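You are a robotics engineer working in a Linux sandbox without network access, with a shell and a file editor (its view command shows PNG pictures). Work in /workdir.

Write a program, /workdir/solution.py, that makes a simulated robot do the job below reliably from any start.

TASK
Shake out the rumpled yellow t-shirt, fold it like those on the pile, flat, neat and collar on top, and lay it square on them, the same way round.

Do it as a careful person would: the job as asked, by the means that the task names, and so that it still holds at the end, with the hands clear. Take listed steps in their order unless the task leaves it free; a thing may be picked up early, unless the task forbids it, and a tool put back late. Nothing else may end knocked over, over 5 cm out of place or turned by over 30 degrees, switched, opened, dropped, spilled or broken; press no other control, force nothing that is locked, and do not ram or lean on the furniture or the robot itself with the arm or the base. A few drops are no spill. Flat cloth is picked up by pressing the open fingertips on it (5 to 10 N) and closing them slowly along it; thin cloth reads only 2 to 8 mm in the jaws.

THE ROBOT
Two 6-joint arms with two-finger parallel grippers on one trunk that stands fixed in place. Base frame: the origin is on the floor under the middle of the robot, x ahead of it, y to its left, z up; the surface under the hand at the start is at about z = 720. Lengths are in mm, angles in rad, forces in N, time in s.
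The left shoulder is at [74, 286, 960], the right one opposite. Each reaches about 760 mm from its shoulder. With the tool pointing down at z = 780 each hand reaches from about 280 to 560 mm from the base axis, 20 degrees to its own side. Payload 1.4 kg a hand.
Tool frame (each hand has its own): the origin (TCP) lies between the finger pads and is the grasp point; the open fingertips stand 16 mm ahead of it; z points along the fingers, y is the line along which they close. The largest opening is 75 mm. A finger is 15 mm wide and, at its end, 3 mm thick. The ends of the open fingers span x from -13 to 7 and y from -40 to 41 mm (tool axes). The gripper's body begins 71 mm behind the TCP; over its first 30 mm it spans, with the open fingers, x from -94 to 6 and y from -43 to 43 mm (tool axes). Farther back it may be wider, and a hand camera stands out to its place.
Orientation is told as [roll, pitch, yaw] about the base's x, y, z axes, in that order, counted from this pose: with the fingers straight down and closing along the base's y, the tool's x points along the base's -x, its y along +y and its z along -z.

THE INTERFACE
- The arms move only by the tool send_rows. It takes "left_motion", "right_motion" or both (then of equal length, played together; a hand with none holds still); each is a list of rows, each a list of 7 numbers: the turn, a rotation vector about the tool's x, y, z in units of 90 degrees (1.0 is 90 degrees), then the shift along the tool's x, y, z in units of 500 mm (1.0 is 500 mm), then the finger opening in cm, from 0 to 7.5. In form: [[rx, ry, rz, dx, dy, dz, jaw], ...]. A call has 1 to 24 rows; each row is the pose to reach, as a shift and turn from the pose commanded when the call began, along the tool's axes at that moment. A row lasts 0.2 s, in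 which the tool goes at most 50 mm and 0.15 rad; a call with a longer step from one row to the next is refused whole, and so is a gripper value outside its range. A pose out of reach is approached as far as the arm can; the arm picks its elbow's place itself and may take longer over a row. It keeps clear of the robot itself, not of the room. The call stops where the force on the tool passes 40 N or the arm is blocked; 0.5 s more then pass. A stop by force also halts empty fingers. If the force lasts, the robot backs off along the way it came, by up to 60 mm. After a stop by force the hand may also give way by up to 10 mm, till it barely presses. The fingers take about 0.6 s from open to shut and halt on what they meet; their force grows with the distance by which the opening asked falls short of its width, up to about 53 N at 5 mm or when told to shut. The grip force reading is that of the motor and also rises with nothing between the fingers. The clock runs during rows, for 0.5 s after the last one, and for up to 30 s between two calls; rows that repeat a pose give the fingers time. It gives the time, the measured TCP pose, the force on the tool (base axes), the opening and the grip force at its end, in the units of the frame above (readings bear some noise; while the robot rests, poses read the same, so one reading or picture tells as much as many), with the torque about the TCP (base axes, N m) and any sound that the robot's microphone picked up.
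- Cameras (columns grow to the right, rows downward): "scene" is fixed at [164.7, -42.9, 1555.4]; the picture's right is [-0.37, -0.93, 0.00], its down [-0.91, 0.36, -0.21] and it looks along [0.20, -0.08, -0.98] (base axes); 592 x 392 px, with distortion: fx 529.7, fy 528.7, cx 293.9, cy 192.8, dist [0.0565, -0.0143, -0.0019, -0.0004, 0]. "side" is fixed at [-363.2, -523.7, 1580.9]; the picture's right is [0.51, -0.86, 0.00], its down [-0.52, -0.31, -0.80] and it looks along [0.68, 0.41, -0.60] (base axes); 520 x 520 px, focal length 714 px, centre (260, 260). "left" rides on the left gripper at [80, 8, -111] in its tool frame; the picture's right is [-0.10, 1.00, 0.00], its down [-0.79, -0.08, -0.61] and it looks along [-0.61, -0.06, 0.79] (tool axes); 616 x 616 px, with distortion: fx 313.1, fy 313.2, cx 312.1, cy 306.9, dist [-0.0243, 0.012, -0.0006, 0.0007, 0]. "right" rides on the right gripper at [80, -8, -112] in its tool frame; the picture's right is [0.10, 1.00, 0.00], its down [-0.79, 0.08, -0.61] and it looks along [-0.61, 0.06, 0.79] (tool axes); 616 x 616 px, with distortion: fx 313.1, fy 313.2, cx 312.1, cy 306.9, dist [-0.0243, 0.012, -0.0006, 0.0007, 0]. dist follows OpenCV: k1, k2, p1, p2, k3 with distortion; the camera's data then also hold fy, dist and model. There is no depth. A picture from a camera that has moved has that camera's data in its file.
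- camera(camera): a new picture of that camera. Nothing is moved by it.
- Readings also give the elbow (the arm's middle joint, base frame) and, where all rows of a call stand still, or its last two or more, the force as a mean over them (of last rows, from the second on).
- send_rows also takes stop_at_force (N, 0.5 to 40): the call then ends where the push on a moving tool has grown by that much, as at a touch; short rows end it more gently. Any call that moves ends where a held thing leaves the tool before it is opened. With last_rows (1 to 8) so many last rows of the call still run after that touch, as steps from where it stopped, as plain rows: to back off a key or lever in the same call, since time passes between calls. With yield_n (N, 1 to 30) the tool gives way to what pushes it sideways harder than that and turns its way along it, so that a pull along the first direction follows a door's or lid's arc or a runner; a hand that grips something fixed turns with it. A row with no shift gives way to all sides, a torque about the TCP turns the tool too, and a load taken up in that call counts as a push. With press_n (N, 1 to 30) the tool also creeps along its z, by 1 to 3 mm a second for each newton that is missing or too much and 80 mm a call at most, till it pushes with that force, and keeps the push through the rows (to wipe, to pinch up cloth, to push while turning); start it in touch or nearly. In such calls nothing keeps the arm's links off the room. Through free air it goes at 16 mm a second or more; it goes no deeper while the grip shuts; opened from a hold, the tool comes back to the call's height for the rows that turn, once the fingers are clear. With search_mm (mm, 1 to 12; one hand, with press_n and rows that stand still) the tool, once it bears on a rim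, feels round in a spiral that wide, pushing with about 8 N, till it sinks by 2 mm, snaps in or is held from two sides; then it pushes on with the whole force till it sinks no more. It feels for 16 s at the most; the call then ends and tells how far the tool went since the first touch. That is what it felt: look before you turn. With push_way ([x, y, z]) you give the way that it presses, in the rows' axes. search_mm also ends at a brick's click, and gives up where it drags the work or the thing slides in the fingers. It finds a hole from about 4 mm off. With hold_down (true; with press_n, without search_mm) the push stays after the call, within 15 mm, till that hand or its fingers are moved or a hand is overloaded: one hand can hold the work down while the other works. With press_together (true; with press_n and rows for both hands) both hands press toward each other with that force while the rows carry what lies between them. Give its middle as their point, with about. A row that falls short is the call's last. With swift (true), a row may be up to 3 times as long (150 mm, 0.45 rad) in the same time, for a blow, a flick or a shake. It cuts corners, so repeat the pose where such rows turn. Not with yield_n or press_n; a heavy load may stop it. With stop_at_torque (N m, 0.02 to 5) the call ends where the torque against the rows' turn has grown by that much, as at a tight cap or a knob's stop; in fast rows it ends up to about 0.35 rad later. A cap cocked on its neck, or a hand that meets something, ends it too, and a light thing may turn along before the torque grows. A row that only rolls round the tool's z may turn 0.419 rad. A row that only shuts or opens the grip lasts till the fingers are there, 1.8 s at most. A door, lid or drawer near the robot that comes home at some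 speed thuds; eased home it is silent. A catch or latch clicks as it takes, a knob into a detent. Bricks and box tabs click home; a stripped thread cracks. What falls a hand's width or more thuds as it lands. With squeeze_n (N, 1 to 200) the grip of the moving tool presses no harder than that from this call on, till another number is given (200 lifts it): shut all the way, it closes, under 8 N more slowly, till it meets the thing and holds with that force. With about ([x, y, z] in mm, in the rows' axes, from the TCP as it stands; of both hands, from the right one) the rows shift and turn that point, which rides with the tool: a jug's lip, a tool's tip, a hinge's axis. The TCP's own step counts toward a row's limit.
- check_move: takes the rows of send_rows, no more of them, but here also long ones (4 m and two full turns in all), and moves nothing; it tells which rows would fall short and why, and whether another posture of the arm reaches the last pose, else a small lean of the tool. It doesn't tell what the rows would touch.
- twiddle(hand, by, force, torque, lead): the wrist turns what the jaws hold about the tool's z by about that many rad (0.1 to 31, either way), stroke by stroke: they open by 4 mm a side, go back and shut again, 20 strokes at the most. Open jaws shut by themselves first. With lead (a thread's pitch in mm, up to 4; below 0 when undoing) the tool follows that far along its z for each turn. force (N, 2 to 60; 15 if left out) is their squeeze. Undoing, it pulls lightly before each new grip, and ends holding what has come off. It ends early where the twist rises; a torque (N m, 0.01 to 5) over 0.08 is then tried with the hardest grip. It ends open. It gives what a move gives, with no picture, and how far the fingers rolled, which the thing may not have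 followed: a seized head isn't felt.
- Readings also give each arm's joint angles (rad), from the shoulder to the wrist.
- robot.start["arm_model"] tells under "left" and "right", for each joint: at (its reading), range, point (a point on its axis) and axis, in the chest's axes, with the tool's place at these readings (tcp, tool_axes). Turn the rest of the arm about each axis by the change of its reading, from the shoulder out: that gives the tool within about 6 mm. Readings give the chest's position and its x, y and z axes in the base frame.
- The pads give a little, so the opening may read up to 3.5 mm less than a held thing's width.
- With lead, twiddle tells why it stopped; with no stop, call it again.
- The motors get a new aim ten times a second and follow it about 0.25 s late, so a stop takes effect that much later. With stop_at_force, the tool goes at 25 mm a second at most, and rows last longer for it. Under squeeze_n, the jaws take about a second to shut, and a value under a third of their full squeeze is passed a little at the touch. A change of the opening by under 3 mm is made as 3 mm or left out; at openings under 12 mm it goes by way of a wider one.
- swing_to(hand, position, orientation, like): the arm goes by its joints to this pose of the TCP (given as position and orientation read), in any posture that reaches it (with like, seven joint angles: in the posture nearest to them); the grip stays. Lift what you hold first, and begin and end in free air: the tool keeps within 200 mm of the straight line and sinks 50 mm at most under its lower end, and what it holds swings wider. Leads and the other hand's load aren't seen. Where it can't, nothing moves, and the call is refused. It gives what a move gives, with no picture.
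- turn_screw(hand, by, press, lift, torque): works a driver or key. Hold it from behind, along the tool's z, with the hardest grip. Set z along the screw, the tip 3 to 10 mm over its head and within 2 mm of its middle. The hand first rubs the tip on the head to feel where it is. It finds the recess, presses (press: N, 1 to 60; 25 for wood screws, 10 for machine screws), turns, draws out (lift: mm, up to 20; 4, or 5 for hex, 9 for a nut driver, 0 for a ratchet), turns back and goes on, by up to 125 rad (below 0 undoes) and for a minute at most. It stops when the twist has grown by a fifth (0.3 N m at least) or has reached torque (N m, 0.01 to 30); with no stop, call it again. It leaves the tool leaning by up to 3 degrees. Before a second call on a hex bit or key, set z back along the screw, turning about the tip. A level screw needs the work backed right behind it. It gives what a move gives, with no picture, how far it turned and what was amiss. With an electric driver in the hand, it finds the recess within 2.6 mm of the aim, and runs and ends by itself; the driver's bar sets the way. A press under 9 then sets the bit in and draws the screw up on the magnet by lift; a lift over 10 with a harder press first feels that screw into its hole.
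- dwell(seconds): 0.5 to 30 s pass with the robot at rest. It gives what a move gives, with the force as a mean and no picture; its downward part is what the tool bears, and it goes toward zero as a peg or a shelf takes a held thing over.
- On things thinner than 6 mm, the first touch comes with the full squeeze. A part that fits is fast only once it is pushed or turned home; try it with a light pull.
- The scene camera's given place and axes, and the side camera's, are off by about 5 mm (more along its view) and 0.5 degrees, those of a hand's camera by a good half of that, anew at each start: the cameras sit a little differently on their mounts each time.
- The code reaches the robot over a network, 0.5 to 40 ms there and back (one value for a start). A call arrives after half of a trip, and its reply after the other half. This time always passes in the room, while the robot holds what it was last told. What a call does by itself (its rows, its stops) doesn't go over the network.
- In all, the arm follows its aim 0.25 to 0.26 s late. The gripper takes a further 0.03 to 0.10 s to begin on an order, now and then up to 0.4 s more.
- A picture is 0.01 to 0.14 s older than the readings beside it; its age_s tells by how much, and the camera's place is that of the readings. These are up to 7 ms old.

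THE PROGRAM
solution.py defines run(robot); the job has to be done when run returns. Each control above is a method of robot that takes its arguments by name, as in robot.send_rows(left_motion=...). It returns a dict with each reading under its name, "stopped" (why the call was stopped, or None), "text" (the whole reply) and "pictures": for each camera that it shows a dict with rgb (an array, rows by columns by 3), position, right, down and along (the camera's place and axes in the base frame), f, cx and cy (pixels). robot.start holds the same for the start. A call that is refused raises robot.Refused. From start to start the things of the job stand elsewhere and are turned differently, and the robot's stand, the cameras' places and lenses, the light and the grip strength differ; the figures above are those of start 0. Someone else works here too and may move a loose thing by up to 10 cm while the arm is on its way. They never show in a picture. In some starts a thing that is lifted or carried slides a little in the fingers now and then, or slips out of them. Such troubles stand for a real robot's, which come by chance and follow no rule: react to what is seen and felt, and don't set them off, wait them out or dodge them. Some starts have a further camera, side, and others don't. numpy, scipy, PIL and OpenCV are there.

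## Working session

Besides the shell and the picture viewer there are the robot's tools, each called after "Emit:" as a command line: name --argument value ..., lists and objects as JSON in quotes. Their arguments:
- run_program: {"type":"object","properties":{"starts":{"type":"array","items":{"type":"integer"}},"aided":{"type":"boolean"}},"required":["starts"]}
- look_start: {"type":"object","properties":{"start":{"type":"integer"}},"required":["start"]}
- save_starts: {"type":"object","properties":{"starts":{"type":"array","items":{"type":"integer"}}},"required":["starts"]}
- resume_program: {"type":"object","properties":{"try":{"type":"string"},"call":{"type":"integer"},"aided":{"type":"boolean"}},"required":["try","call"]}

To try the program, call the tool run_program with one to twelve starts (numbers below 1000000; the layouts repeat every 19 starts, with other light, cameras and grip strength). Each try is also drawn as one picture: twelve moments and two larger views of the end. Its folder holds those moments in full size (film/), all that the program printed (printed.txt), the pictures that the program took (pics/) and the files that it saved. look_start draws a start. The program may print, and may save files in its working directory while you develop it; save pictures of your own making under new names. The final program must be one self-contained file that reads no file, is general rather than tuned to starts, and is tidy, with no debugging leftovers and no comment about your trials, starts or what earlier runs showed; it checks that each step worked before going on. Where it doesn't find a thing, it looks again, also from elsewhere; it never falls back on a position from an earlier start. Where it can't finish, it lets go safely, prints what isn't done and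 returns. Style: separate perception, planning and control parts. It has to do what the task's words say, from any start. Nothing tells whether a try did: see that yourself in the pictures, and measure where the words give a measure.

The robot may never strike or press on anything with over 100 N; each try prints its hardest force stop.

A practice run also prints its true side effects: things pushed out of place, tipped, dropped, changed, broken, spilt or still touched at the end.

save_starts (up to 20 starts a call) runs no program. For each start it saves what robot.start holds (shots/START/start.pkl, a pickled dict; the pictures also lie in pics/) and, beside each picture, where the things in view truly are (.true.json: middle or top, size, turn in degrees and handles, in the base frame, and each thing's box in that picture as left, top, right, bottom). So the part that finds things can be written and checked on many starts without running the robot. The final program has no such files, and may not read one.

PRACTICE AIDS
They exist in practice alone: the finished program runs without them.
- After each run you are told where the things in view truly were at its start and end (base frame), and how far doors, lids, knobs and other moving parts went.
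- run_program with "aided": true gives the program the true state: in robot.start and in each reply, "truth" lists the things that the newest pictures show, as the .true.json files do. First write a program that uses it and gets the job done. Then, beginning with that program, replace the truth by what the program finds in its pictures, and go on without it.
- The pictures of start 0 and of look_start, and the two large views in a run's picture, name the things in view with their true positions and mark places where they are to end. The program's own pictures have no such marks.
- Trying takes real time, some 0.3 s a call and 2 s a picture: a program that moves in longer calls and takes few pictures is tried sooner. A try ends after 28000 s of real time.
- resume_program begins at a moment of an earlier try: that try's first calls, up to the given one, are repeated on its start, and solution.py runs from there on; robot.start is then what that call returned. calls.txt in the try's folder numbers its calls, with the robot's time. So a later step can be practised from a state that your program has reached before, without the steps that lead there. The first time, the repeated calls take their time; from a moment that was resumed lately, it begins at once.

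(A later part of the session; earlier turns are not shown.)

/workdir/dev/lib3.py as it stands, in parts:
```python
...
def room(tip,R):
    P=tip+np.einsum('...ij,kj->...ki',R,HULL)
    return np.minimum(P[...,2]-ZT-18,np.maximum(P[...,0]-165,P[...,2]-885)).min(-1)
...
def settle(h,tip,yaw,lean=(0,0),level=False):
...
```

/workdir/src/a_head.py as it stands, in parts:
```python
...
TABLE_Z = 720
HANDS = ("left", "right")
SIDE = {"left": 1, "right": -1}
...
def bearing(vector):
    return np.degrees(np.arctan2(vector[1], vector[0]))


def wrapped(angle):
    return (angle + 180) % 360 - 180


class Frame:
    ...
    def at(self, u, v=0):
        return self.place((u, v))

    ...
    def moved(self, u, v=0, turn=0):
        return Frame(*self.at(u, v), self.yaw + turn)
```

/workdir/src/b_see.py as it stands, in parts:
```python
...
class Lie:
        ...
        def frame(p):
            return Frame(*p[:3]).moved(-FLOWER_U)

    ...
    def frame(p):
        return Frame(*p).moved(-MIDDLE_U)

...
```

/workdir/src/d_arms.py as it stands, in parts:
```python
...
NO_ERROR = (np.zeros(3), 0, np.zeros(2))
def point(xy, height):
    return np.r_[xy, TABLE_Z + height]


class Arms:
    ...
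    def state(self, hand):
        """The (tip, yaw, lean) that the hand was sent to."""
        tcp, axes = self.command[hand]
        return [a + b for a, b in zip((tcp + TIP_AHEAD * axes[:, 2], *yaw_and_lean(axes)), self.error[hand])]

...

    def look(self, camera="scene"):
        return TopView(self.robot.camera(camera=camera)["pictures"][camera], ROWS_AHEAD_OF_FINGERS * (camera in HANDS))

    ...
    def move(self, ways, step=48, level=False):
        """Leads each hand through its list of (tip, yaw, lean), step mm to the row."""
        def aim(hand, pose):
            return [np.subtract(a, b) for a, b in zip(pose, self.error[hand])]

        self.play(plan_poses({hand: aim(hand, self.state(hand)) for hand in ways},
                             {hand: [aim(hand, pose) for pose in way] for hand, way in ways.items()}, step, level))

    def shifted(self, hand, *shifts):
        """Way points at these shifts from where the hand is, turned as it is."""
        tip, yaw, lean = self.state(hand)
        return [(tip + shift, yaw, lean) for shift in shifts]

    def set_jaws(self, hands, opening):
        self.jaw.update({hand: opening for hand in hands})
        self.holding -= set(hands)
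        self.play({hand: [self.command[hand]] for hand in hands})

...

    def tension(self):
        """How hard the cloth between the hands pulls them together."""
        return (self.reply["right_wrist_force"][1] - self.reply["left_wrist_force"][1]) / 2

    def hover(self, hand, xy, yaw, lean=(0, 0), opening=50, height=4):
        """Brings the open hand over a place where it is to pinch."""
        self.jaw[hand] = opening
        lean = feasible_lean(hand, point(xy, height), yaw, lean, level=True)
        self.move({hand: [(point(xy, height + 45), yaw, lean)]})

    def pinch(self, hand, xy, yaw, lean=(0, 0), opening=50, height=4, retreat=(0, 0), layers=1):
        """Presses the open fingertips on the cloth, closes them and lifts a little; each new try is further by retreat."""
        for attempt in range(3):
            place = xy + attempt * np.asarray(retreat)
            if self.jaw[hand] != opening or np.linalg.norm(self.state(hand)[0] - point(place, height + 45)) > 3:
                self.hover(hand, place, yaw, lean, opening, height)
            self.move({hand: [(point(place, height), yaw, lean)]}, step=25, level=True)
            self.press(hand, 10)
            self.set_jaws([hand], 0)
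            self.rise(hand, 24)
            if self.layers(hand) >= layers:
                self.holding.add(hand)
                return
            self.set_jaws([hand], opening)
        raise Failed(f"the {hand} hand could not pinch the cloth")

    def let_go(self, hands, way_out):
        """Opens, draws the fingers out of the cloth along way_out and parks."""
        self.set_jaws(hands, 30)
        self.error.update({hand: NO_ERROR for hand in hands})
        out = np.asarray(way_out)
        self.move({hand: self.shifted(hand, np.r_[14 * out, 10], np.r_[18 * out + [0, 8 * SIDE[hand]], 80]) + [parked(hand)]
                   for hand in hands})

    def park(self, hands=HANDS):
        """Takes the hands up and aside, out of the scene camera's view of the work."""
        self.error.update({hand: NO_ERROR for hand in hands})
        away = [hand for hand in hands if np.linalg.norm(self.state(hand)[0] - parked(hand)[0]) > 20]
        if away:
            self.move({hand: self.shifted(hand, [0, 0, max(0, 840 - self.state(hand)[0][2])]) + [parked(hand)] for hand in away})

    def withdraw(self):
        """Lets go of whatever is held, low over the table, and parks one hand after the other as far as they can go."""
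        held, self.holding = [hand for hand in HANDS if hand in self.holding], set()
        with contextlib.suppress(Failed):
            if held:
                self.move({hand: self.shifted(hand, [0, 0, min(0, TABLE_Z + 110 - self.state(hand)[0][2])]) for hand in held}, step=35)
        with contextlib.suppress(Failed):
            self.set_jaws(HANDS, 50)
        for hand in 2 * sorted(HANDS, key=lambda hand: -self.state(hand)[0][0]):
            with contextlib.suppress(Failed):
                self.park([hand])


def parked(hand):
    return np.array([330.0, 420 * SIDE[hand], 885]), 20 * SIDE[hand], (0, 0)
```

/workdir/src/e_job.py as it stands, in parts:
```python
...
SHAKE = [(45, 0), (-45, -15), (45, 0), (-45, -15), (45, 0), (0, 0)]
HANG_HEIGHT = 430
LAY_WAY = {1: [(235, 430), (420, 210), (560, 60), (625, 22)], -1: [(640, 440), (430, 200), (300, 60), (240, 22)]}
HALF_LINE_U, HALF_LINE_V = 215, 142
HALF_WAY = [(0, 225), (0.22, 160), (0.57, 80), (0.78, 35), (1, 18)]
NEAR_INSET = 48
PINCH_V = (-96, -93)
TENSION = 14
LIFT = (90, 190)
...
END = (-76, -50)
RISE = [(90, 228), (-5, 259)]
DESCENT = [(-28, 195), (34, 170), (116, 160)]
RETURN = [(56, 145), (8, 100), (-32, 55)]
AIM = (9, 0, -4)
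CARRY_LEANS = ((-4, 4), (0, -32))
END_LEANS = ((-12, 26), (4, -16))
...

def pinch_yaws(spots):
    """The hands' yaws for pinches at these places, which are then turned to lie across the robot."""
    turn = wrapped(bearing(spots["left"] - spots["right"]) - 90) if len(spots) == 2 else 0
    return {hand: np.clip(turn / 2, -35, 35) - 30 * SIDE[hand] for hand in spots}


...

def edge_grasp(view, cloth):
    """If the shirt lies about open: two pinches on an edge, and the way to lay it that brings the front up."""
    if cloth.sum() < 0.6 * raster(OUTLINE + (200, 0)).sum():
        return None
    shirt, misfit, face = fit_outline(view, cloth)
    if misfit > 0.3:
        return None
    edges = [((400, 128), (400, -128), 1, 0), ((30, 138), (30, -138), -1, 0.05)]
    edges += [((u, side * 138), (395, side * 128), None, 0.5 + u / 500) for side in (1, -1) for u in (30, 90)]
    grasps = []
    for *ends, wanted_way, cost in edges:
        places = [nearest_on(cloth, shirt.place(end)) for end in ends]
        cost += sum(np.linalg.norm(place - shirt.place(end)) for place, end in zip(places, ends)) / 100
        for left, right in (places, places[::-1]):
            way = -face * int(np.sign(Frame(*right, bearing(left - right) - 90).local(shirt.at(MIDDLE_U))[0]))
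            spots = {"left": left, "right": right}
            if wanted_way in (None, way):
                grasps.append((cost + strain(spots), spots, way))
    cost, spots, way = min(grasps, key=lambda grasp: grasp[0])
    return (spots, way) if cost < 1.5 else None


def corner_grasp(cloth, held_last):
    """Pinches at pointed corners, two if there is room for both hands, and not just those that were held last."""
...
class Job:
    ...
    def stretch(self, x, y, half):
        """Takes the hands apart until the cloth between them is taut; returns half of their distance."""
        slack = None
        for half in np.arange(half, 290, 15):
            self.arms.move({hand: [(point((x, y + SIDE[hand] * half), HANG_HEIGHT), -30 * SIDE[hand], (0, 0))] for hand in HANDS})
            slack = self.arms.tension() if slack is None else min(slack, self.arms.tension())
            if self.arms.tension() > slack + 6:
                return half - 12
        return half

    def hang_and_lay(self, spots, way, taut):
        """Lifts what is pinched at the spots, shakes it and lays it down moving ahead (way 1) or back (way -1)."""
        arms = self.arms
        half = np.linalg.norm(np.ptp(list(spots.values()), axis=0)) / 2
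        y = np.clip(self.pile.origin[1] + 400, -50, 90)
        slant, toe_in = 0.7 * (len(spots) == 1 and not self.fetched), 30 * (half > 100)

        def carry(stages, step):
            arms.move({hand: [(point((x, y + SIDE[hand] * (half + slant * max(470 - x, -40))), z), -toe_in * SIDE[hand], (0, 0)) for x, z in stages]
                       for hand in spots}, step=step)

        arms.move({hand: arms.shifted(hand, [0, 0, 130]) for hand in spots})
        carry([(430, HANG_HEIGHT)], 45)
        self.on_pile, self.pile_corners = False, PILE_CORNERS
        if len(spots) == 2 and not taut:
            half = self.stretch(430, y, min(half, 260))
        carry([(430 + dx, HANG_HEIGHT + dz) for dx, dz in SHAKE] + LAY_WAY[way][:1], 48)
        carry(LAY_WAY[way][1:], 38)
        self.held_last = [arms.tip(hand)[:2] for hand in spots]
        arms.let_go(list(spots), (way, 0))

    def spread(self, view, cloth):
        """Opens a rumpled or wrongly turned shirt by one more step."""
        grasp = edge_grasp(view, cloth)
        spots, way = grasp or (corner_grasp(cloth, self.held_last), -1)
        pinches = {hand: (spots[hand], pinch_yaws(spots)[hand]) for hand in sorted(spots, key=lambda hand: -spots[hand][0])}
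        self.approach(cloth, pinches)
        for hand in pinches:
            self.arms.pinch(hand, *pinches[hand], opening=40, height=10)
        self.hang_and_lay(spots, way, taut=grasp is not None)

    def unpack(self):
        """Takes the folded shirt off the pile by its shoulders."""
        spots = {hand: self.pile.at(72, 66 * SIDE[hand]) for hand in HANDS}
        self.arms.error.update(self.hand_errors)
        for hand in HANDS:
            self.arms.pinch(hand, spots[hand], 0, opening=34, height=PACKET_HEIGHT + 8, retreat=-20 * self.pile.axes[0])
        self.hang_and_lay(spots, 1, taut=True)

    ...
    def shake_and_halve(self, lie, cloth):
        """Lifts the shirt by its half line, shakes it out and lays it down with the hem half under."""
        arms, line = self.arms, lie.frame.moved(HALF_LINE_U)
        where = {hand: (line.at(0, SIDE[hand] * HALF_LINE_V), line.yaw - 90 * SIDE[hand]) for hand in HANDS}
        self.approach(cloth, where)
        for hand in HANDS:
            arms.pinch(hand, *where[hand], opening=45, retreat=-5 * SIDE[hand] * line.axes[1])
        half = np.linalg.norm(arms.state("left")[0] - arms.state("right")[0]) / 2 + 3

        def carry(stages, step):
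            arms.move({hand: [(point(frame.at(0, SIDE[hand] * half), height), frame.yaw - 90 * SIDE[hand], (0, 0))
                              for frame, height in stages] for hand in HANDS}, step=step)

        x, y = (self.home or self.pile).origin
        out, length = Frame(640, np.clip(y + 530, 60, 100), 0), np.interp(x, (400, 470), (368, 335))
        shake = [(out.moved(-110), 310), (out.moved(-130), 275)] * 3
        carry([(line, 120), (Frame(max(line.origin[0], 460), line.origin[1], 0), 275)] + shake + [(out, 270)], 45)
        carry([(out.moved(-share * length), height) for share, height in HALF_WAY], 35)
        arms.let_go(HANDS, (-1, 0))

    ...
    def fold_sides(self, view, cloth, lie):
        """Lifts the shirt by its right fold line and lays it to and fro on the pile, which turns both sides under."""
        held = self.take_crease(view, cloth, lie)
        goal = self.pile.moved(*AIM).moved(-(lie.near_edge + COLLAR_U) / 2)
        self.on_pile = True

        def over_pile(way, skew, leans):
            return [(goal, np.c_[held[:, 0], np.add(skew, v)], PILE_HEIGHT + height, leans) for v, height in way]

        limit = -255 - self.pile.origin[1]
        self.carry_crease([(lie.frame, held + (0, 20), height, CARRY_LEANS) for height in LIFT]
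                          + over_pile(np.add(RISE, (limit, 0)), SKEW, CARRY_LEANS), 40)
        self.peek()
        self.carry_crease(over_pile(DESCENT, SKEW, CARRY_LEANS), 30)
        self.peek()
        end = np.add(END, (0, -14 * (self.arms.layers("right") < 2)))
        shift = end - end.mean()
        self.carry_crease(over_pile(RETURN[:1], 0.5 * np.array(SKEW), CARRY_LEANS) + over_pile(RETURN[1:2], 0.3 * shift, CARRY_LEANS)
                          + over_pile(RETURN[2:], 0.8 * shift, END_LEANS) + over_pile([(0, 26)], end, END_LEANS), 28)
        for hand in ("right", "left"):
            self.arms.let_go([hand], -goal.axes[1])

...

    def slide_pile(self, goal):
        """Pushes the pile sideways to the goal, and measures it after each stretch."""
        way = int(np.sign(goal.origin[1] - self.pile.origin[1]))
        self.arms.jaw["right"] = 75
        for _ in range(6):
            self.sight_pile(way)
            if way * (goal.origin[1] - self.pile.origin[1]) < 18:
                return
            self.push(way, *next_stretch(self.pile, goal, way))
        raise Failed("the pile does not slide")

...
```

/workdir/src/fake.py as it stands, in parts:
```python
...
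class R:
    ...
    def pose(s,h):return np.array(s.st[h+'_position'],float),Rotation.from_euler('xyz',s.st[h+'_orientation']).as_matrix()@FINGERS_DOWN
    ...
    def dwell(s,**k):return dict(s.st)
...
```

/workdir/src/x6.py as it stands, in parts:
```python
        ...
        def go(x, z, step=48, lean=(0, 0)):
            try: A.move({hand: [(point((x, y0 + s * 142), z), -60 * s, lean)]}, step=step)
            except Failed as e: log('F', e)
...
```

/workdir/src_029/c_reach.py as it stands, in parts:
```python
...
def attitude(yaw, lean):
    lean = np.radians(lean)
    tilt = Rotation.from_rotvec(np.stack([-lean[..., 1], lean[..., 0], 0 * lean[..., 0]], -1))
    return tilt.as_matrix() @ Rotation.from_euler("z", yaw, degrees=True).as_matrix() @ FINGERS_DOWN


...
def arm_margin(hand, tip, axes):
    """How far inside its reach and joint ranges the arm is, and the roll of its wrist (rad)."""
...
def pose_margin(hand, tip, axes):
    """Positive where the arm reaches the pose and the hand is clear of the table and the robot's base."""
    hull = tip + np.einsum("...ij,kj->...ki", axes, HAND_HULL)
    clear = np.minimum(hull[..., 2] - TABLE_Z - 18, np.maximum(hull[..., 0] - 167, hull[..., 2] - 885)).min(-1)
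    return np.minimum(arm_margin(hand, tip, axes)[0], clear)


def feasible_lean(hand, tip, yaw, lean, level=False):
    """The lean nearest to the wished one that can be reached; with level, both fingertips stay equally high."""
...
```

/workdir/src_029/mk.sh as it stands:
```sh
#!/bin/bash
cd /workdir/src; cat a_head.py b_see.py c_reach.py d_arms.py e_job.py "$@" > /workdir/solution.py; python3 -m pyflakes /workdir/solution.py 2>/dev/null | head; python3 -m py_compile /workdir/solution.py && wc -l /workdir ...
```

```bash
cd /workdir/runs; sed -n 8,48p 031_start341/log.txt | grep -v PIC | cut -c1-260; sed -n '/^> 4 spread/,/^> 21/p' 031_start322/log.txt | grep -v PIC | cut -c1-200; sed -n 40,52p 031_start341/calls.txt | cut -c1-220; grep -c . 031_start341/calls.txt
```

```text
> 4 spread real 7
= edge_grasp None
= corner_grasp {'left': array([422., 143]), 'right': array([209., 100])}
= hand_error (array([18., -1]), np.float64(3.4), array([2.5, 0.4]))
= hand_error (array([14., -2]), np.float64(2.8), array([0.3, -3.4]))
= has_moved False
[13] t=16 press |l [422 143 726] y-65 l[0 0] d[-0 -0 -4] F[-1 0 4] w40.0 0
[15] t=18 rose |l [420 144 737] y-65 l[0 0] d[-2 0 -0] F[1 -0 -0] w2.5 52
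! 17 right : row 2 (row 2: the arm would meet the other arm; short by 19.0 mm and 0.07 rad)
! 18 right : row 1 (row 1: the arm would meet the robot's body; short by 0.0 mm and 0.0 rad)
! 19 right : row 1 (row 1: the arm would meet the robot's body; short by 0.0 mm and 0.0 rad)
! 20 right : row 1 (row 1: the arm would meet the robot's body; short by 0.0 mm and 0.0 rad)
[20] t=24 press |r [208 100 751] y-5 l[31 -4] d[0 0 0] F[-1 -1 0] w40.0 0
[22] t=26 rose |r [208 97 766] y-5 l[31 -4] d[-0 -2 0] F[1 1 -1] w0.0 40
! 25 right : row 2 (row 2: the arm would meet the other arm; short by 18.0 mm and 0.07 rad)
! 26 right : row 1 (row 1: the arm would meet the robot's body; short by 0.0 mm and 0.0 rad)
! 27 right : row 1 (row 1: the arm would meet the robot's body; short by 0.0 mm and 0.0 rad)
! 28 right : row 1 (row 1: the arm would meet the robot's body; short by 0.0 mm and 0.0 rad)
[28] t=30 press |r [209 100 752] y-5 l[31 -4] d[0 0 0] F[0 -0 1] w40.0 0
[30] t=33 rose |r [208 98 769] y-5 l[31 -4] d[-1 -1 0] F[0 0 -1] w0.0 40
! 33 right : row 2 (row 2: the arm would meet the other arm; short by 19.0 mm and 0.07 rad)
! 34 right : row 1 (row 1: the arm would meet the robot's body; short by 0.0 mm and 0.0 rad)
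! 35 right : row 1 (row 1: the arm would meet the robot's body; short by 0.0 mm and 0.0 rad)
! 36 right : row 1 (row 1: the arm would meet the robot's body; short by 0.0 mm and 0.0 rad)
[36] t=37 press |r [209 99 754] y-5 l[31 -4] d[0 0 0] F[0 -1 0] w40.0 0
[38] t=39 rose |r [208 97 771] y-5 l[31 -4] d[-1 -2 0] F[2 0 0] w0.0 40
FAILED spread the right hand could not pinch the cloth
PRINT Trouble: the right hand could not pinch the cloth
! 42 left : row 1 (row 1: the arm would meet the other arm; short by 11.0 mm and 0.0 rad)
! 43 right : row 1 (row 1: the arm would meet the other arm; short by 9.0 mm and 0.0 rad)
! 44 left : row 1 (row 1: the arm would meet the other arm; short by 15.0 mm and 0.0 rad) the right forearm leant on something, up to 5 N
! 45 right : row 1 (row 1: the arm would meet the other arm; short by 20.0 mm and 0.0 rad)
> 45 see_shirt real 581
! 46 left : row 2 (row 2: the arm would meet the other arm; short by 22.0 mm and 0.0 rad)
FAILED see_shirt the left hand did not get to its place
PRINT Trouble: the left hand did not get to its place
! 48 left : row 1 (row 1: the arm would meet the other arm; short by 10.0 mm and 0.0 rad)
! 49 right : row 2 (row 2: the arm would meet the other arm; short by 32.0 mm and 0.035 rad)
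> 4 spread real 7
= edge_grasp None
= corner_grasp {'left': array([411., 145]), 'right': array([200., 99])}
= hand_error (array([6., 1]), np.float64(3.3), array([2.8, 0.5]))
= hand_error (array([-2., 5]), np.float64(1.7), array([0.5, -3.1]))
= has_moved False
[13] t=16 press |l [411 144 724] y-65 l[-0 0] d[-0 -1 -6] F[-1 -0 4] w40.0 0
[15] t=18 rose |l [409 143 733] y-65 l[-0 0] d[-2 -2 -0] F[-1 -0 0] w4.8 52
! 16 right : row 11 (row 11: the arm would meet the other arm; short by 29.0 mm and 0.017 rad)
FAILED spread the right hand did not get to its place
PRINT Trouble: the right hand did not get to its place
! 19 left : row 2 (row 2: the arm would meet the other arm; short by 6.0 mm and 0.0 rad)
> 21 see_shirt real 277
40 41.3 s send_rows
41 46.8 s send_rows
42 47.5 s send_rows
43 48.3 s send_rows
44 49.0 s send_rows
45 49.7 s send_rows
46 50.7 s send_rows
47 51.4 s send_rows
48 52.1 s send_rows
49 53.1 s send_rows
50 53.8 s send_rows
51 54.7 s send_rows
52 55.5 s send_rows
287
```

View /workdir/runs/031_start341/film.png

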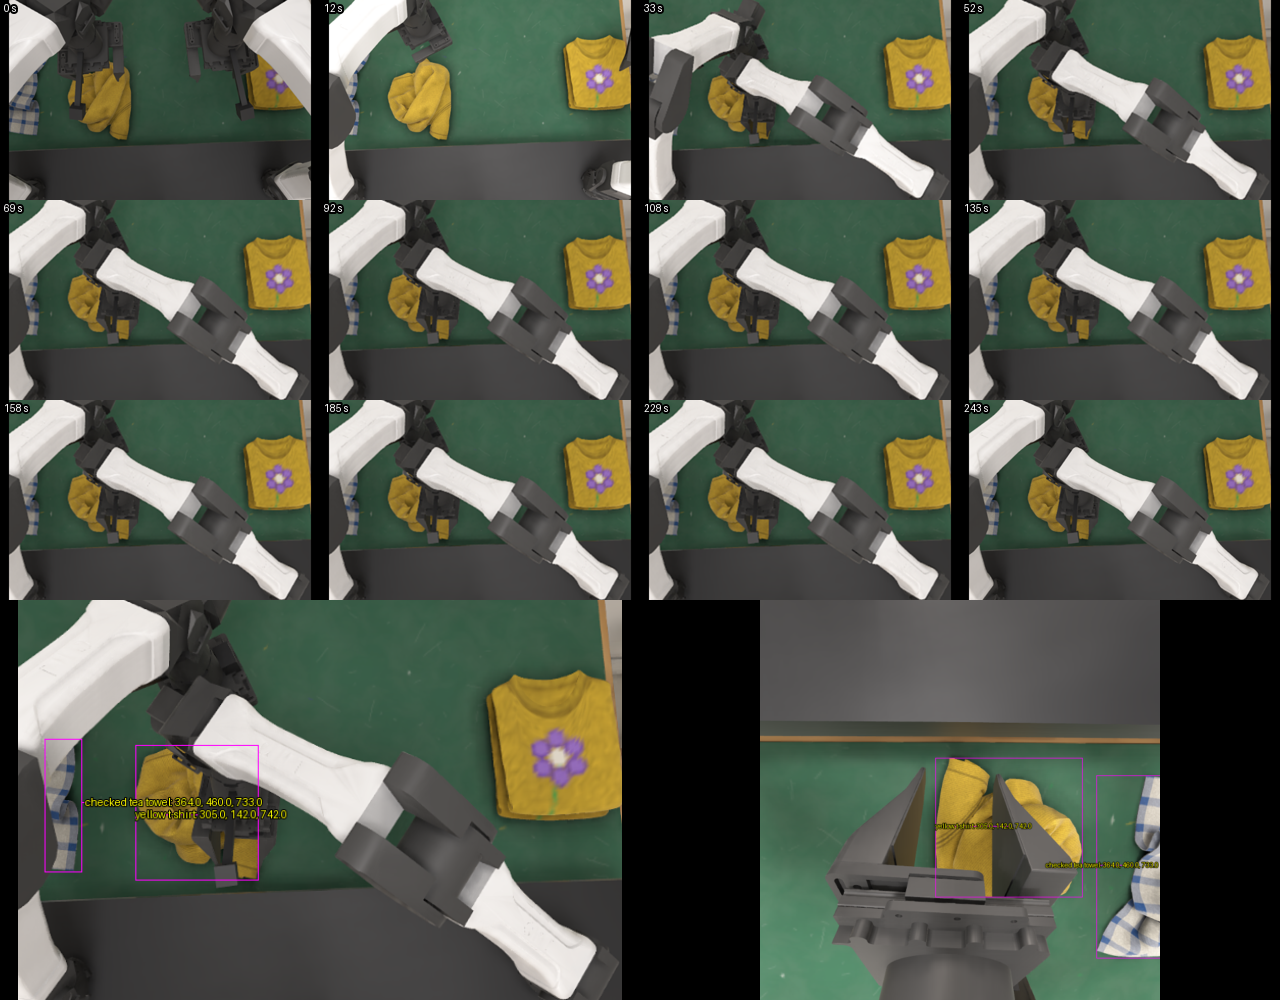

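```bash
cd /workdir/runs; for s in 307 329 319 333; do echo == $s; awk '/^> .* (slide_pile|fetch_pile|return_pile)/{print $3,$4} /^PIC.*(slide_pile|fetch_pile)/{match($0,/\[\[[0-9]+,-?[0-9]+,751\],-?[0-9]+\]/); t=substr($0,RSTART,RLENGTH); getline; print "  ",t,$3}' 031_start$s/log.txt | tr '\n' ' ' | sed 's/,751//g; s/slide_pile/\n/g; s/return_pile real//g' | tr -s ' '; echo; done
```

```text
== 307
fetch_pile Lie1 [[371,-388],-89] F(371,-394,-3.9) 
 F(375,-160,0.0) [[371,-388],-89] F(376,-393,0.3) [[373,-271],-88] F(375,-275,0.4) [[374,-157],-89] F(377,-158,0.8) 
 F(371,-394,-3.9) [[374,-157],-89] F(374,-159,-1.3) [[376,-273],-91] F(379,-275,-1.5) [[373,-387],-91] F(374,-394,-2.4) fetch_pile Lie1 
 F(375,-167,0.0) [[373,-387],-91] F(373,-393,-1.9) [[377,-274],-90] F(380,-277,-1.4) [[378,-164],-89] F(384,-166,-0.6) 
 F(371,-394,-3.9) [[378,-164],-89] F(361,-155,5.4) [[397,-269],-91] F(375,-264,3.2) [[410,-386],-90] F(390,-384,3.9) 
== 329
fetch_pile Lie1 [[371,-388],-89] F(378,-388,3.1) 
 F(378,-158,0.0) [[371,-388],-89] F(360,-378,5.3) [[383,-276],-94] F(371,-265,1.3) [[395,-163],-95] F(375,-158,0.7) 
 F(378,-388,3.1) [[395,-163],-95] F(390,-170,0.8) [[401,-271],-90] F(398,-278,4.1) [[398,-382],-89] F(390,-388,4.3) 
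== 319
fetch_pile Lie1 [[371,-338],-89] F(383,-325,0.1) 
 F(383,-151,0.0) [[371,-338],-89] F(381,-357,-2.3) [[376,-243],-88] F(391,-257,0.5) [[371,-148],-89] F(388,-153,0.4) 
 F(383,-325,0.1) [[371,-148],-89] F(355,-136,-0.3) [[380,-238],-86] F(368,-232,-0.3) [[389,-326],-87] F(403,-325,-2.1) 
== 333
fetch_pile Lie1 [[371,-388],-89] F(383,-388,3.0) 
 F(383,-178,0.0) [[371,-388],-89] F(362,-384,6.0) [[381,-287],-94] F(374,-283,-0.0) [[392,-183],-94] F(383,-178,0.0) 
 F(383,-388,3.0) [[392,-183],-94] F(409,-181,-7.3) [[374,-285],-89] F(394,-279,1.5) [[369,-389],-88] F(386,-386,1.2) 
```

```bash
cd /workdir/runs; grep -h -B3 "^FAILED shake\|^FAILED hang" 031_start30[479]/log.txt 031_start317/log.txt | grep -v -e "^PIC" -e "^--" | cut -c1-200 | tail -42; grep -h "leant" 031_*/log.txt | cut -c1-150 | head -5
```

```text
[148] t=219 mv |l [429 156 1148] y-30 l[-38 18] d[-1 -26 -2] F[2 -5 1] w4.8 52 |r [428 -143 1150] y30 l[-32 -12] d[-2 26 -0] F[1 7 2] w4.0 15
FAILED hang_and_lay the left hand did not get to its place
[204] t=299 mv |l [637 117 1154] y-30 l[-62 20] d[-3 0 -6] F[-4 1 -2] w4.2 52 |r [636 -102 1159] y30 l[-62 -22] d[-4 1 -1] F[-4 -1 -3] w3.6 17
[205] t=303 mv |l [244 120 741] y-30 l[14 0] d[4 3 -1] F[-0 0 0] w4.2 52 |r [243 -102 745] y30 l[12 2] d[3 2 3] F[-1 -0 1] w3.6 17
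! 207 left : row 1 (row 1: the arm would meet the other arm; short by 7.0 mm and 0.035 rad)
FAILED hang_and_lay the left hand did not get to its place
[158] t=222 mv |l [430 140 1156] y-30 l[-34 10] d[0 -26 6] F[3 -5 2] w2.4 51 |r [427 -196 1150] y30 l[-38 -10] d[-3 25 -0] F[0 4 2] w2.1 51
[159] t=223 mv |l [433 146 1155] y-30 l[-34 8] d[3 -36 5] F[-2 -7 -3] w2.4 51 |r [427 -201 1153] y30 l[-38 -12] d[-3 35 3] F[-0 7 -0] w2.1 52
[160] t=227 mv |l [634 141 1164] y-30 l[-62 18] d[-6 -29 4] F[-4 -2 -3] w2.4 51 |r [633 -195 1161] y30 l[-68 -6] d[-7 28 1] F[0 4 -1] w2.1 51
FAILED hang_and_lay the left hand did not get to its place
[205] t=286 mv |l [432 164 1150] y-30 l[-28 16] d[2 -7 -0] F[0 -1 -1] w4.5 51 |r [428 -212 1148] y30 l[-34 -6] d[-2 13 -2] F[-1 2 -2] w5.1 51
[206] t=287 mv |l [432 170 1150] y-30 l[-30 10] d[2 -16 -0] F[-2 -3 -3] w4.5 52 |r [429 -217 1147] y30 l[-34 -6] d[-1 22 -3] F[0 3 0] w5.1 51
[207] t=288 mv |l [432 174 1152] y-30 l[-30 10] d[2 -26 2] F[0 -6 1] w4.5 51 |r [430 -223 1148] y30 l[-34 -4] d[-0 31 -2] F[2 6 3] w5.1 51
FAILED hang_and_lay the right hand did not get to its place
[268] t=369 mv |l [432 212 1152] y-30 l[-30 10] d[2 -14 2] F[-1 -3 0] w3.9 14 |r [434 -263 1148] y30 l[-36 0] d[4 16 -2] F[0 3 1] w4.2 51
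[269] t=370 mv |l [432 220 1153] y-30 l[-30 10] d[2 -20 3] F[2 -4 3] w3.9 14 |r [434 -271 1149] y30 l[-36 0] d[4 23 -1] F[1 4 1] w4.2 51
[270] t=371 mv |l [432 227 1152] y-30 l[-32 0] d[2 -29 2] F[1 -6 1] w3.9 16 |r [435 -277 1149] y30 l[-36 0] d[5 32 -1] F[-0 6 -0] w4.2 51
FAILED hang_and_lay the right hand did not get to its place
[300] t=413 mv |l [431 218 1150] y-30 l[-24 8] d[1 -14 -0] F[1 -3 2] w2.7 51 |r [430 -266 1144] y30 l[-36 0] d[-0 19 -6] F[0 2 -1] w3.3 51
[301] t=413 mv |l [430 226 1150] y-30 l[-24 8] d[-0 -21 -0] F[0 -4 -0] w2.7 51 |r [430 -274 1144] y30 l[-36 -0] d[0 27 -6] F[-1 3 -1] w3.3 51
[302] t=414 mv |l [432 231 1150] y-30 l[-26 0] d[2 -30 -0] F[1 -6 1] w3.0 51 |r [431 -280 1145] y30 l[-36 0] d[1 35 -5] F[0 5 -1] w3.3 51
FAILED hang_and_lay the right hand did not get to its place
[331] t=456 mv |l [430 127 1143] y-30 l[-28 12] d[0 -8 -7] F[2 -2 3] w4.8 51 |r [430 -177 1145] y30 l[-32 -10] d[0 13 -5] F[-1 1 -0] w3.3 51
[332] t=457 mv |l [431 133 1144] y-30 l[-28 12] d[1 -18 -6] F[3 -4 2] w4.8 51 |r [431 -185 1146] y30 l[-32 -8] d[1 20 -4] F[-2 2 -4] w3.6 51
[333] t=458 mv |l [432 138 1144] y-30 l[-28 10] d[2 -28 -6] F[-0 -6 -0] w4.8 51 |r [431 -188 1146] y30 l[-32 -8] d[1 31 -4] F[3 5 2] w3.6 51
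FAILED hang_and_lay the right hand did not get to its place
[168] t=252 mv |l [432 281 1149] y-30 l[-34 -0] d[2 -11 -1] F[2 -2 2] w4.1 58 |r [429 -122 1150] y30 l[-34 -18] d[-1 12 0] F[-0 2 -1] w3.2 13
[169] t=253 mv |l [430 289 1149] y-30 l[-34 -0] d[0 -19 -1] F[1 -4 1] w4.1 58 |r [429 -131 1151] y30 l[-34 -16] d[-1 18 1] F[1 3 1] w3.2 14
[170] t=254 mv |l [431 296 1150] y-30 l[-34 -0] d[1 -26 0] F[2 -5 2] w4.1 58 |r [429 -136 1152] y30 l[-36 -10] d[-1 28 2] F[2 5 0] w3.2 14
FAILED hang_and_lay the right hand did not get to its place
[200] t=295 mv |l [431 291 1150] y-30 l[-34 0] d[1 -10 -0] F[-0 -1 1] w4.1 14 |r [431 -130 1154] y30 l[-30 -16] d[1 13 4] F[2 2 1] w4.3 58
[201] t=296 mv |l [431 299 1149] y-30 l[-34 0] d[1 -17 -1] F[2 -3 1] w4.1 14 |r [430 -139 1154] y30 l[-30 -16] d[0 19 4] F[0 2 0] w4.3 58
[202] t=296 mv |l [431 308 1150] y-30 l[-34 -2] d[1 -23 0] F[1 -5 0] w4.1 14 |r [430 -146 1155] y30 l[-32 -10] d[0 27 5] F[1 4 1] w4.6 59
FAILED hang_and_lay the right hand did not get to its place
[267] t=388 mv |l [428 275 1149] y-30 l[-32 0] d[-2 -8 -1] F[-0 -1 1] w4.3 58 |r [427 -116 1150] y30 l[-30 -16] d[-3 9 -0] F[-3 -0 -2] w3.2 16
[268] t=389 mv |l [429 282 1149] y-30 l[-32 0] d[-1 -16 -1] F[1 -4 0] w4.3 58 |r [428 -123 1152] y30 l[-30 -16] d[-2 17 2] F[1 4 2] w3.2 17
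[269] t=390 mv |l [429 288 1149] y-30 l[-32 -0] d[-1 -25 -1] F[-1 -6 0] w4.3 58 |r [429 -127 1152] y30 l[-32 -10] d[-1 28 2] F[-2 5 -2] w3.2 17
FAILED hang_and_lay the right hand did not get to its place
[331] t=470 mv |l [431 241 1152] y-30 l[-36 6] d[1 -25 2] F[1 -6 1] w2.9 58 |r [430 -83 1157] y30 l[-36 -16] d[-0 25 7] F[-2 4 -2] w3.5 58
[332] t=471 mv |l [430 247 1156] y-30 l[-36 12] d[0 -34 6] F[1 -8 1] w2.9 58 |r [429 -87 1157] y30 l[-34 -18] d[-1 36 7] F[3 8 2] w3.5 58
[333] t=475 mv |l [641 243 1160] y-30 l[-64 -0] d[1 -26 -0] F[3 -4 2] w2.9 58 |r [628 -85 1163] y30 l[-64 -28] d[-12 26 3] F[-1 2 -2] w3.5 58
FAILED hang_and_lay the right hand did not get to its place
! 44 left : row 1 (row 1: the arm would meet the other arm; short by 15.0 mm and 0.0 rad) the right forearm leant on something, up to 5 N
```

```bash
cd /workdir/runs; tac 031_start304/log.txt | sed '/shake_and_halve Lie/q' | tac | grep -v "^PIC" | cut -c1-200 | head -16
```

```text
> 4 shake_and_halve Lie0 F(189,-59,-2.5) e0 m0.000 fl[305 1] real 8
= hand_error (array([2., 3]), np.float64(0.4), array([-1.7, 0.3]))
= hand_error (array([-2., 17]), np.float64(5.4), array([-0.4, 1.6]))
= has_moved False
[13] t=18 press |l [412 73 723] y-92 l[0 -0] d[2 -1 -1] F[-2 1 6] w45.0 0
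[15] t=25 rose |l [411 74 729] y-92 l[0 -0] d[1 1 0] F[-0 -1 -1] w3.3 53
[18] t=30 press |r [399 -209 720] y88 l[0 0] d[1 1 -4] F[-2 1 8] w45.0 0
[20] t=38 rose |r [400 -211 731] y88 l[0 0] d[2 -0 -0] F[1 0 -0] w2.9 53
[21] t=43 mv |l [635 204 995] y-90 l[-32 10] d[-5 -1 5] F[2 -2 1] w3.3 53 |r [637 -80 988] y90 l[-36 -20] d[-3 5 -2] F[3 2 0] w2.9 53
[22] t=47 mv |l [277 202 743] y-90 l[0 -0] d[5 -3 5] F[1 -0 0] w3.1 53 |r [274 -83 738] y90 l[0 0] d[2 2 0] F[0 1 -0] w2.9 53
> 24 see_shirt real 774
= read_lie Lie1 F(36,57,1.5) e212 m0.002 fl[307 -1]
> 25 fetch_pile Lie1 F(36,57,1.5) e212 m0.002 fl[307 -1] real 776
= fit_pile F(369,-485,-0.9) m0.020 s0.36
> 27 slide_pile F(375,-194,0.0) real 782
= fit_pile F(376,-487,2.2) m0.008 s0.41
```

```bash
cd /workdir/src; python3 - <<'E'
import re
def sub(f,a,b):
    t=open(f).read(); assert t.count(a)==1,(f,a,t.count(a)); open(f,'w').write(t.replace(a,b))
d='d_arms.py';e='e_job.py'
sub(d,'''    def look(self, camera="scene"):
        return''','''    def settle(self):
        """Waits for the hands, which come to rest later than the motors that give the readings."""
        self.reply = self.robot.dwell(seconds=0.8)

    def look(self, camera="scene"):
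        if camera in HANDS:
            self.settle()
        return''')
sub(d,'''    def tension(self):
        """How hard the cloth between the hands pulls them together."""
        return (self.reply["right_wrist_force"][1] - self.reply["left_wrist_force"][1]) / 2

''','')
sub(d,'''                self.hover(hand, place, yaw, lean, opening, height)
            self.move({hand: [(point(place, height), yaw, lean)]}, step=25, level=True)
''','''                self.hover(hand, place, yaw, lean, opening, height)
            self.move({hand: [(point(place, height), yaw, lean)]}, step=12, level=True)
''')
sub(d,'''        """Lets go of whatever is held, low over the table, and parks one hand after the other as far as they can go."""
''','''        """Lets go of whatever is held, low over the table, parts the hands and parks them as far as they can go."""
''')
sub(d,'''            if held:
                self.move({hand: self.shifted(hand, [0, 0, min(0, TABLE_Z + 110 - self.state(hand)[0][2])]) for hand in held}, step=35)
        with contextlib.suppress(Failed):
            self.set_jaws(HANDS, 50)
        for hand in 2 * sorted(HANDS, key=lambda hand: -self.state(hand)[0][0]):
            with contextlib.suppress(Failed):
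                self.park([hand])
''','''            if held:
                x, _, z = np.mean([self.state(hand)[0] for hand in held], 0)
                self.move({hand: self.shifted(hand, [np.clip(x, 330, 500) - x, 0, min(0, TABLE_Z + 110 - z)]) for hand in held}, step=35)
        with contextlib.suppress(Failed):
            self.set_jaws(HANDS, 50)
        for hand in 2 * HANDS:
            with contextlib.suppress(Failed):
                if abs(self.state(hand)[0][1]) < 300:
                    self.move({hand: self.shifted(hand, [0, 60 * SIDE[hand], 40])})
        for hand in 2 * HANDS:
            with contextlib.suppress(Failed):
                self.park([hand])
''')
sub(d,'''        self.set_jaws(hands, 30)
        self.error.update({hand: NO_ERROR for hand in hands})
        out = np.asarray(way_out)
        self.move({hand: self.shifted(hand, np.r_[14 * out, 10], np.r_[18 * out + [0, 8 * SIDE[hand]], 80]) + [parked(hand)]
                   for hand in hands})''','''        self.set_jaws(hands, 30)
        self.error.update({hand: NO_ERROR for hand in hands})
        out = np.asarray(way_out)
        self.move({hand: self.shifted(hand, np.r_[14 * out, 10], np.r_[18 * out + [0, 8 * SIDE[hand]], 80]) + [parked(hand)]
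                   for hand in hands})''')
t=open(e).read()
a=t.index('def pinch_yaws');b=t.index('def edge_grasp')
t=t[:a]+'''def pinch_pose(hand, spots):
    """The yaw and lean for a hand's pinch, and how awkward they are; the pinches are later turned to lie across the robot."""
    turn = wrapped(bearing(spots["left"] - spots["right"]) - 90) if len(spots) == 2 else 0
    tip, poses = point(spots[hand], 4), []
    for twist in (0, -30, 30, -60, 60):
        yaw = np.clip(turn / 2, -35, 35) - 30 * SIDE[hand] + twist
        lean, axes = feasible_lean(hand, tip, yaw, (0, 0), level=True), attitude(yaw, np.zeros(2))
        possible = np.hypot(*lean) < 32 and pose_margin(hand, tip, attitude(yaw, lean)) >= 0 and abs(arm_margin(hand, tip, axes)[1]) < 1.9
        poses.append((yaw, lean, np.hypot(*lean) / 300 + abs(twist) / 500 if possible else np.inf))
        if poses[0][2] == 0:
            break
    return min(poses, key=lambda pose: pose[2])


def strain(spots):
    """How awkward pinches at these places are; infinite if they cannot be made or leave the arms no room."""
    if len(spots) == 1:
        return pinch_pose(*spots, spots)[2]
    ahead, aside = spots["left"] - spots["right"]
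    if aside < -0.25 * abs(ahead) or np.hypot(ahead, aside) < 215:
        return np.inf
    poses = {hand: pinch_pose(hand, spots) for hand in HANDS}
    wrists = [spots[hand] + 230 * np.sin(np.radians(poses[hand][1])) for hand in HANDS]
    if np.linalg.norm(wrists[0] - wrists[1]) < 225:
        return np.inf
    return 0.1 * abs(ahead) / np.hypot(ahead, aside) + sum(pose[2] for pose in poses.values())


'''+t[b:]
open(e,'w').write(t)
sub(e,'''    """If the shirt lies about open: two pinches on an edge, and the way to lay it that brings the front up."""''','''    """If the shirt lies about open: two pinches on an edge, the way to lay it front up, and how long it will hang."""''')
sub(e,'''                grasps.append((cost + strain(spots), spots, way))
    cost, spots, way = min(grasps, key=lambda grasp: grasp[0])
    return (spots, way) if cost < 1.5 else None''','''                grasps.append((cost + strain(spots), spots, way, 420 if wanted_way else 310))
    cost, *grasp = min(grasps, key=lambda grasp: grasp[0])
    return grasp if cost < 1.5 else None''')
sub(e,'''    edges = [((400, 128), (400, -128), 1, 0), ((30, 138), (30, -138), -1, 0.05)]
''','''    edges = [((400, 128), (400, -128), 1, 0), ((30, 138), (30, -138), -1, 0.05), ((30, 116), (30, -116), -1, 0.2)]
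''')
sub(e,'''LAY_WAY = {1: [(235, 430), (420, 210), (560, 60), (625, 22)], -1: [(640, 440), (430, 200), (300, 60), (240, 22)]}
''','''LAY_START = {1: 235, -1: 640}
LAY_WAY = [(0.5, 205), (0.85, 60), (1, 22)]
''')
sub(e,'''        slack = None
        for half in np.arange(half, 290, 15):
            self.arms.move({hand: [(point((x, y + SIDE[hand] * half), HANG_HEIGHT), -30 * SIDE[hand], (0, 0))] for hand in HANDS})
            slack = self.arms.tension() if slack is None else min(slack, self.arms.tension())
            if self.arms.tension() > slack + 6:
                return half - 12
        return half
''','''        for half in np.arange(half, 290, 16):
            self.arms.move({hand: [(point((x, y + SIDE[hand] * half), HANG_HEIGHT), -30 * SIDE[hand], (0, 0))] for hand in HANDS})
            reached = (self.arms.tip("left")[1] - self.arms.tip("right")[1]) / 2
            if reached < half - 11:
                return reached + 2
        return half
''')
sub(e,'''    def hang_and_lay(self, spots, way, taut):
        """Lifts what is pinched at the spots, shakes it and lays it down moving ahead (way 1) or back (way -1)."""''','''    def hang_and_lay(self, spots, way, length=420, taut=True):
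        """Lifts what is pinched at the spots, shakes it and lays its length down moving ahead (way 1) or back (way -1)."""''')
sub(e,'''        carry([(430 + dx, HANG_HEIGHT + dz) for dx, dz in SHAKE] + LAY_WAY[way][:1], 48)
        carry(LAY_WAY[way][1:], 38)
''','''        start, end = LAY_START[way], max(412 + way * length / 2, 235)
        carry([(430 + dx, HANG_HEIGHT + dz) for dx, dz in SHAKE] + [(start, HANG_HEIGHT)], 48)
        carry([(start + share * (end - start), height) for share, height in LAY_WAY], 38)
''')
sub(e,'''        spots, way = grasp or (corner_grasp(cloth, self.held_last), -1)
        pinches = {hand: (spots[hand], pinch_yaws(spots)[hand]) for hand in sorted(spots, key=lambda hand: -spots[hand][0])}
''','''        spots, way, length = grasp or (corner_grasp(cloth, self.held_last), -1, 420)
        self.held_last = list(spots.values())
        pinches = {hand: (spots[hand], pinch_pose(hand, spots)[0]) for hand in sorted(spots, key=lambda hand: -spots[hand][0])}
''')
sub(e,"self.hang_and_lay(spots, way, taut=grasp is not None)","self.hang_and_lay(spots, way, length, taut=grasp is not None)")
sub(e,"self.hang_and_lay(spots, 1, taut=True)","self.hang_and_lay(spots, 1, 330)")
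sub(e,"slant, toe_in = 0.7 * (len(spots) == 1 and not self.fetched), 30 * (half > 100)","slant, toe_in = 0.7 * (len(spots) == 1 and not self.fetched), 30 * (half > 120)")
sub(e,"HALF_LINE_U, HALF_LINE_V = 215, 142","HALF_LINE = {\"left\": (209, 142), \"right\": (216, -142)}")
sub(e,'''        arms, line = self.arms, lie.frame.moved(HALF_LINE_U)
        where = {hand: (line.at(0, SIDE[hand] * HALF_LINE_V), line.yaw - 90 * SIDE[hand]) for hand in HANDS}
''','''        arms, line = self.arms, lie.frame.moved(np.mean([u for u, _ in HALF_LINE.values()]))
        where = {hand: (lie.frame.at(*HALF_LINE[hand]), line.yaw - 90 * SIDE[hand]) for hand in HANDS}
''')
sub(e,'''        carry([(out.moved(-share * length), height) for share, height in HALF_WAY], 35)
''','''        carry([(out.moved(-share * length), height) for share, height in HALF_WAY], 28)
        arms.settle()
''')
sub(e,"PINCH_V = (-96, -93)","PINCH_V = (-95, -92)")
sub(e,"TENSION = 14","TENSION = 16")
sub(e,"RISE = [(90, 228), (-5, 259)]","RISE = [(90, 226), (-5, 257)]")
sub(e,"DESCENT = [(-28, 195), (34, 170), (116, 160)]","DESCENT = [(-25, 193), (38, 169), (122, 160)]")
sub(e,"RETURN = [(56, 145), (8, 100), (-32, 55)]","RETURN = [(58, 145), (9, 100), (-32, 55)]")
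sub(e,"AIM = (9, 0, -4)","AIM = (4, 3, -2)")
sub(e,"SKEW, CARRY_LEANS), 40)","SKEW, CARRY_LEANS), 32)\n        self.arms.settle()")
sub(e,"SKEW, CARRY_LEANS), 30)","SKEW, CARRY_LEANS), 22)")
sub(e,"end, END_LEANS), 28)","end, END_LEANS), 22)")
E
grep -n "set_jaws\|def attempt" fake.py | head -3; cat fake.py | head -50
```

```text
import sys,os,pickle,numpy as np,cv2
os.makedirs('/tmp/fk_start1',exist_ok=True);os.chdir('/tmp/fk_start1')
G={};exec(open('/workdir/solution.py').read(),G);globals().update({k:G[k] for k in('Frame','Rotation','FINGERS_DOWN','BODY','HANDS')})
class R:
    class Refused(Exception):pass
    def __init__(s,hem=(190,-64,-2),pile=(371,-488,0)):
        s.start=pickle.load(open('/workdir/shots/0/start.pkl','rb'));s.st=dict(s.start);s.shirt=Frame(*hem);s.folds=0;s.pile=Frame(*pile);s.held={};s.rel=0;s.on=False
    def pose(s,h):return np.array(s.st[h+'_position'],float),Rotation.from_euler('xyz',s.st[h+'_orientation']).as_matrix()@FINGERS_DOWN
    def check_move(s,**k):return dict(text='every row is in reach')
    def dwell(s,**k):return dict(s.st)
    def send_rows(s,**k):
        n=0
        for h in HANDS:
            rows=k.get(h+'_motion')
            if not rows:continue
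            assert 1<=len(rows)<=24 and (n in(0,len(rows)));n=len(rows);p,Q=s.pose(h);pp,QQ=p,Q;m=3 if k.get('swift') else 1
            for r in rows:
                assert 0<=r[6]<=7.5
                a=p+Q@np.array(r[3:6])*500;A=Q@Rotation.from_rotvec(np.array(r[:3])*np.pi/2).as_matrix()
                assert np.linalg.norm(a-pp)<=50*m and Rotation.from_matrix(A@QQ.T).magnitude()<=.15*m,(a,pp)
                t=a+16*A[:,2];mg=G['pose_margin'](h,t,A)
                if mg<-6:print('margin',h,t.round(),round(float(mg)))
                if h=='right' and t[2]<745 and r[6]>7:
                    u,v=s.pile.local(t[:2])
                    if abs(u)<115 and abs(v)<94:s.pile=Frame(*(s.pile.origin+(a-pp)[:2]),0)
                pp,QQ=a,A
            s.st[h+'_position']=list(a);s.st[h+'_orientation']=list(Rotation.from_matrix(A@FINGERS_DOWN).as_euler('xyz'))
            if r[6]==0:s.held.setdefault(h,t)
            elif h in s.held:
                t0=s.held.pop(h);s.rel+=1
                if s.rel%2==0:
                    s.folds=(s.folds+1)%3;s.shirt=Frame(88,60,0) if s.folds else Frame(200,90,0);s.on=s.folds>1;s.st['f']=s.folds
            s.st[h+'_grip_width']=r[6]*10 or 6.5;s.st[h+"_finger_force"]=20;s.st[h+'_wrist_force']=[0,0,8 if 'press_n' in k else 0]
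        s.st['time']+=.2*n+.5;s.st.update(stopped=None,text='time: 1');return dict(s.st)
    def camera(s,camera):
        c=dict(s.start['pictures'][camera]);c['dist']=np.zeros(5)
        if camera in HANDS:
            p,Q=s.pose(camera);c.update(position=p+Q@[80,-8,-112],right=Q@[.1,1,0],down=Q@[-.79,.08,-.61],along=Q@[-.61,.06,.79])
        H,W=c['rgb'].shape[:2];im=np.zeros((H,W,3),np.uint8);im[:]=(50,110,75)
        def poly(P,z,col):
            P=np.vstack([np.linspace(a,b,8) for a,b in zip(P,np.roll(P,-1,0))]);q=G['project'](c,np.c_[P,np.full(len(P),720+z)]);q=q[q[:,0]!=-10]
            if len(q)>2:cv2.fillPoly(im,[q.round().astype(np.int32)],col)
        def fl(p,z):poly(p+38*np.c_[np.cos(np.arange(12)*.52),np.sin(np.arange(12)*.52)],z,(170,110,200))
        Yc=(200,160,40)
        if not s.on:poly(s.shirt.place(np.maximum(BODY,(205*s.folds,-999))),3,Yc);fl(s.shirt.at(309),3)
        for z in range(8,60 if s.on else 40,7):poly(s.pile.place([(-114,94),(92,94),(112,55),(112,-55),(92,-94),(-114,-94)]),z,Yc)
        fl(s.pile.at(-10),z);c['rgb']=im
        return dict(s.st,pictures={camera:c})
if __name__=='__main__':
    r=R(*eval(sys.argv[1])) if len(sys.argv)>1 else R();G['run'](r);print(r.pile,r.st['time'])
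```

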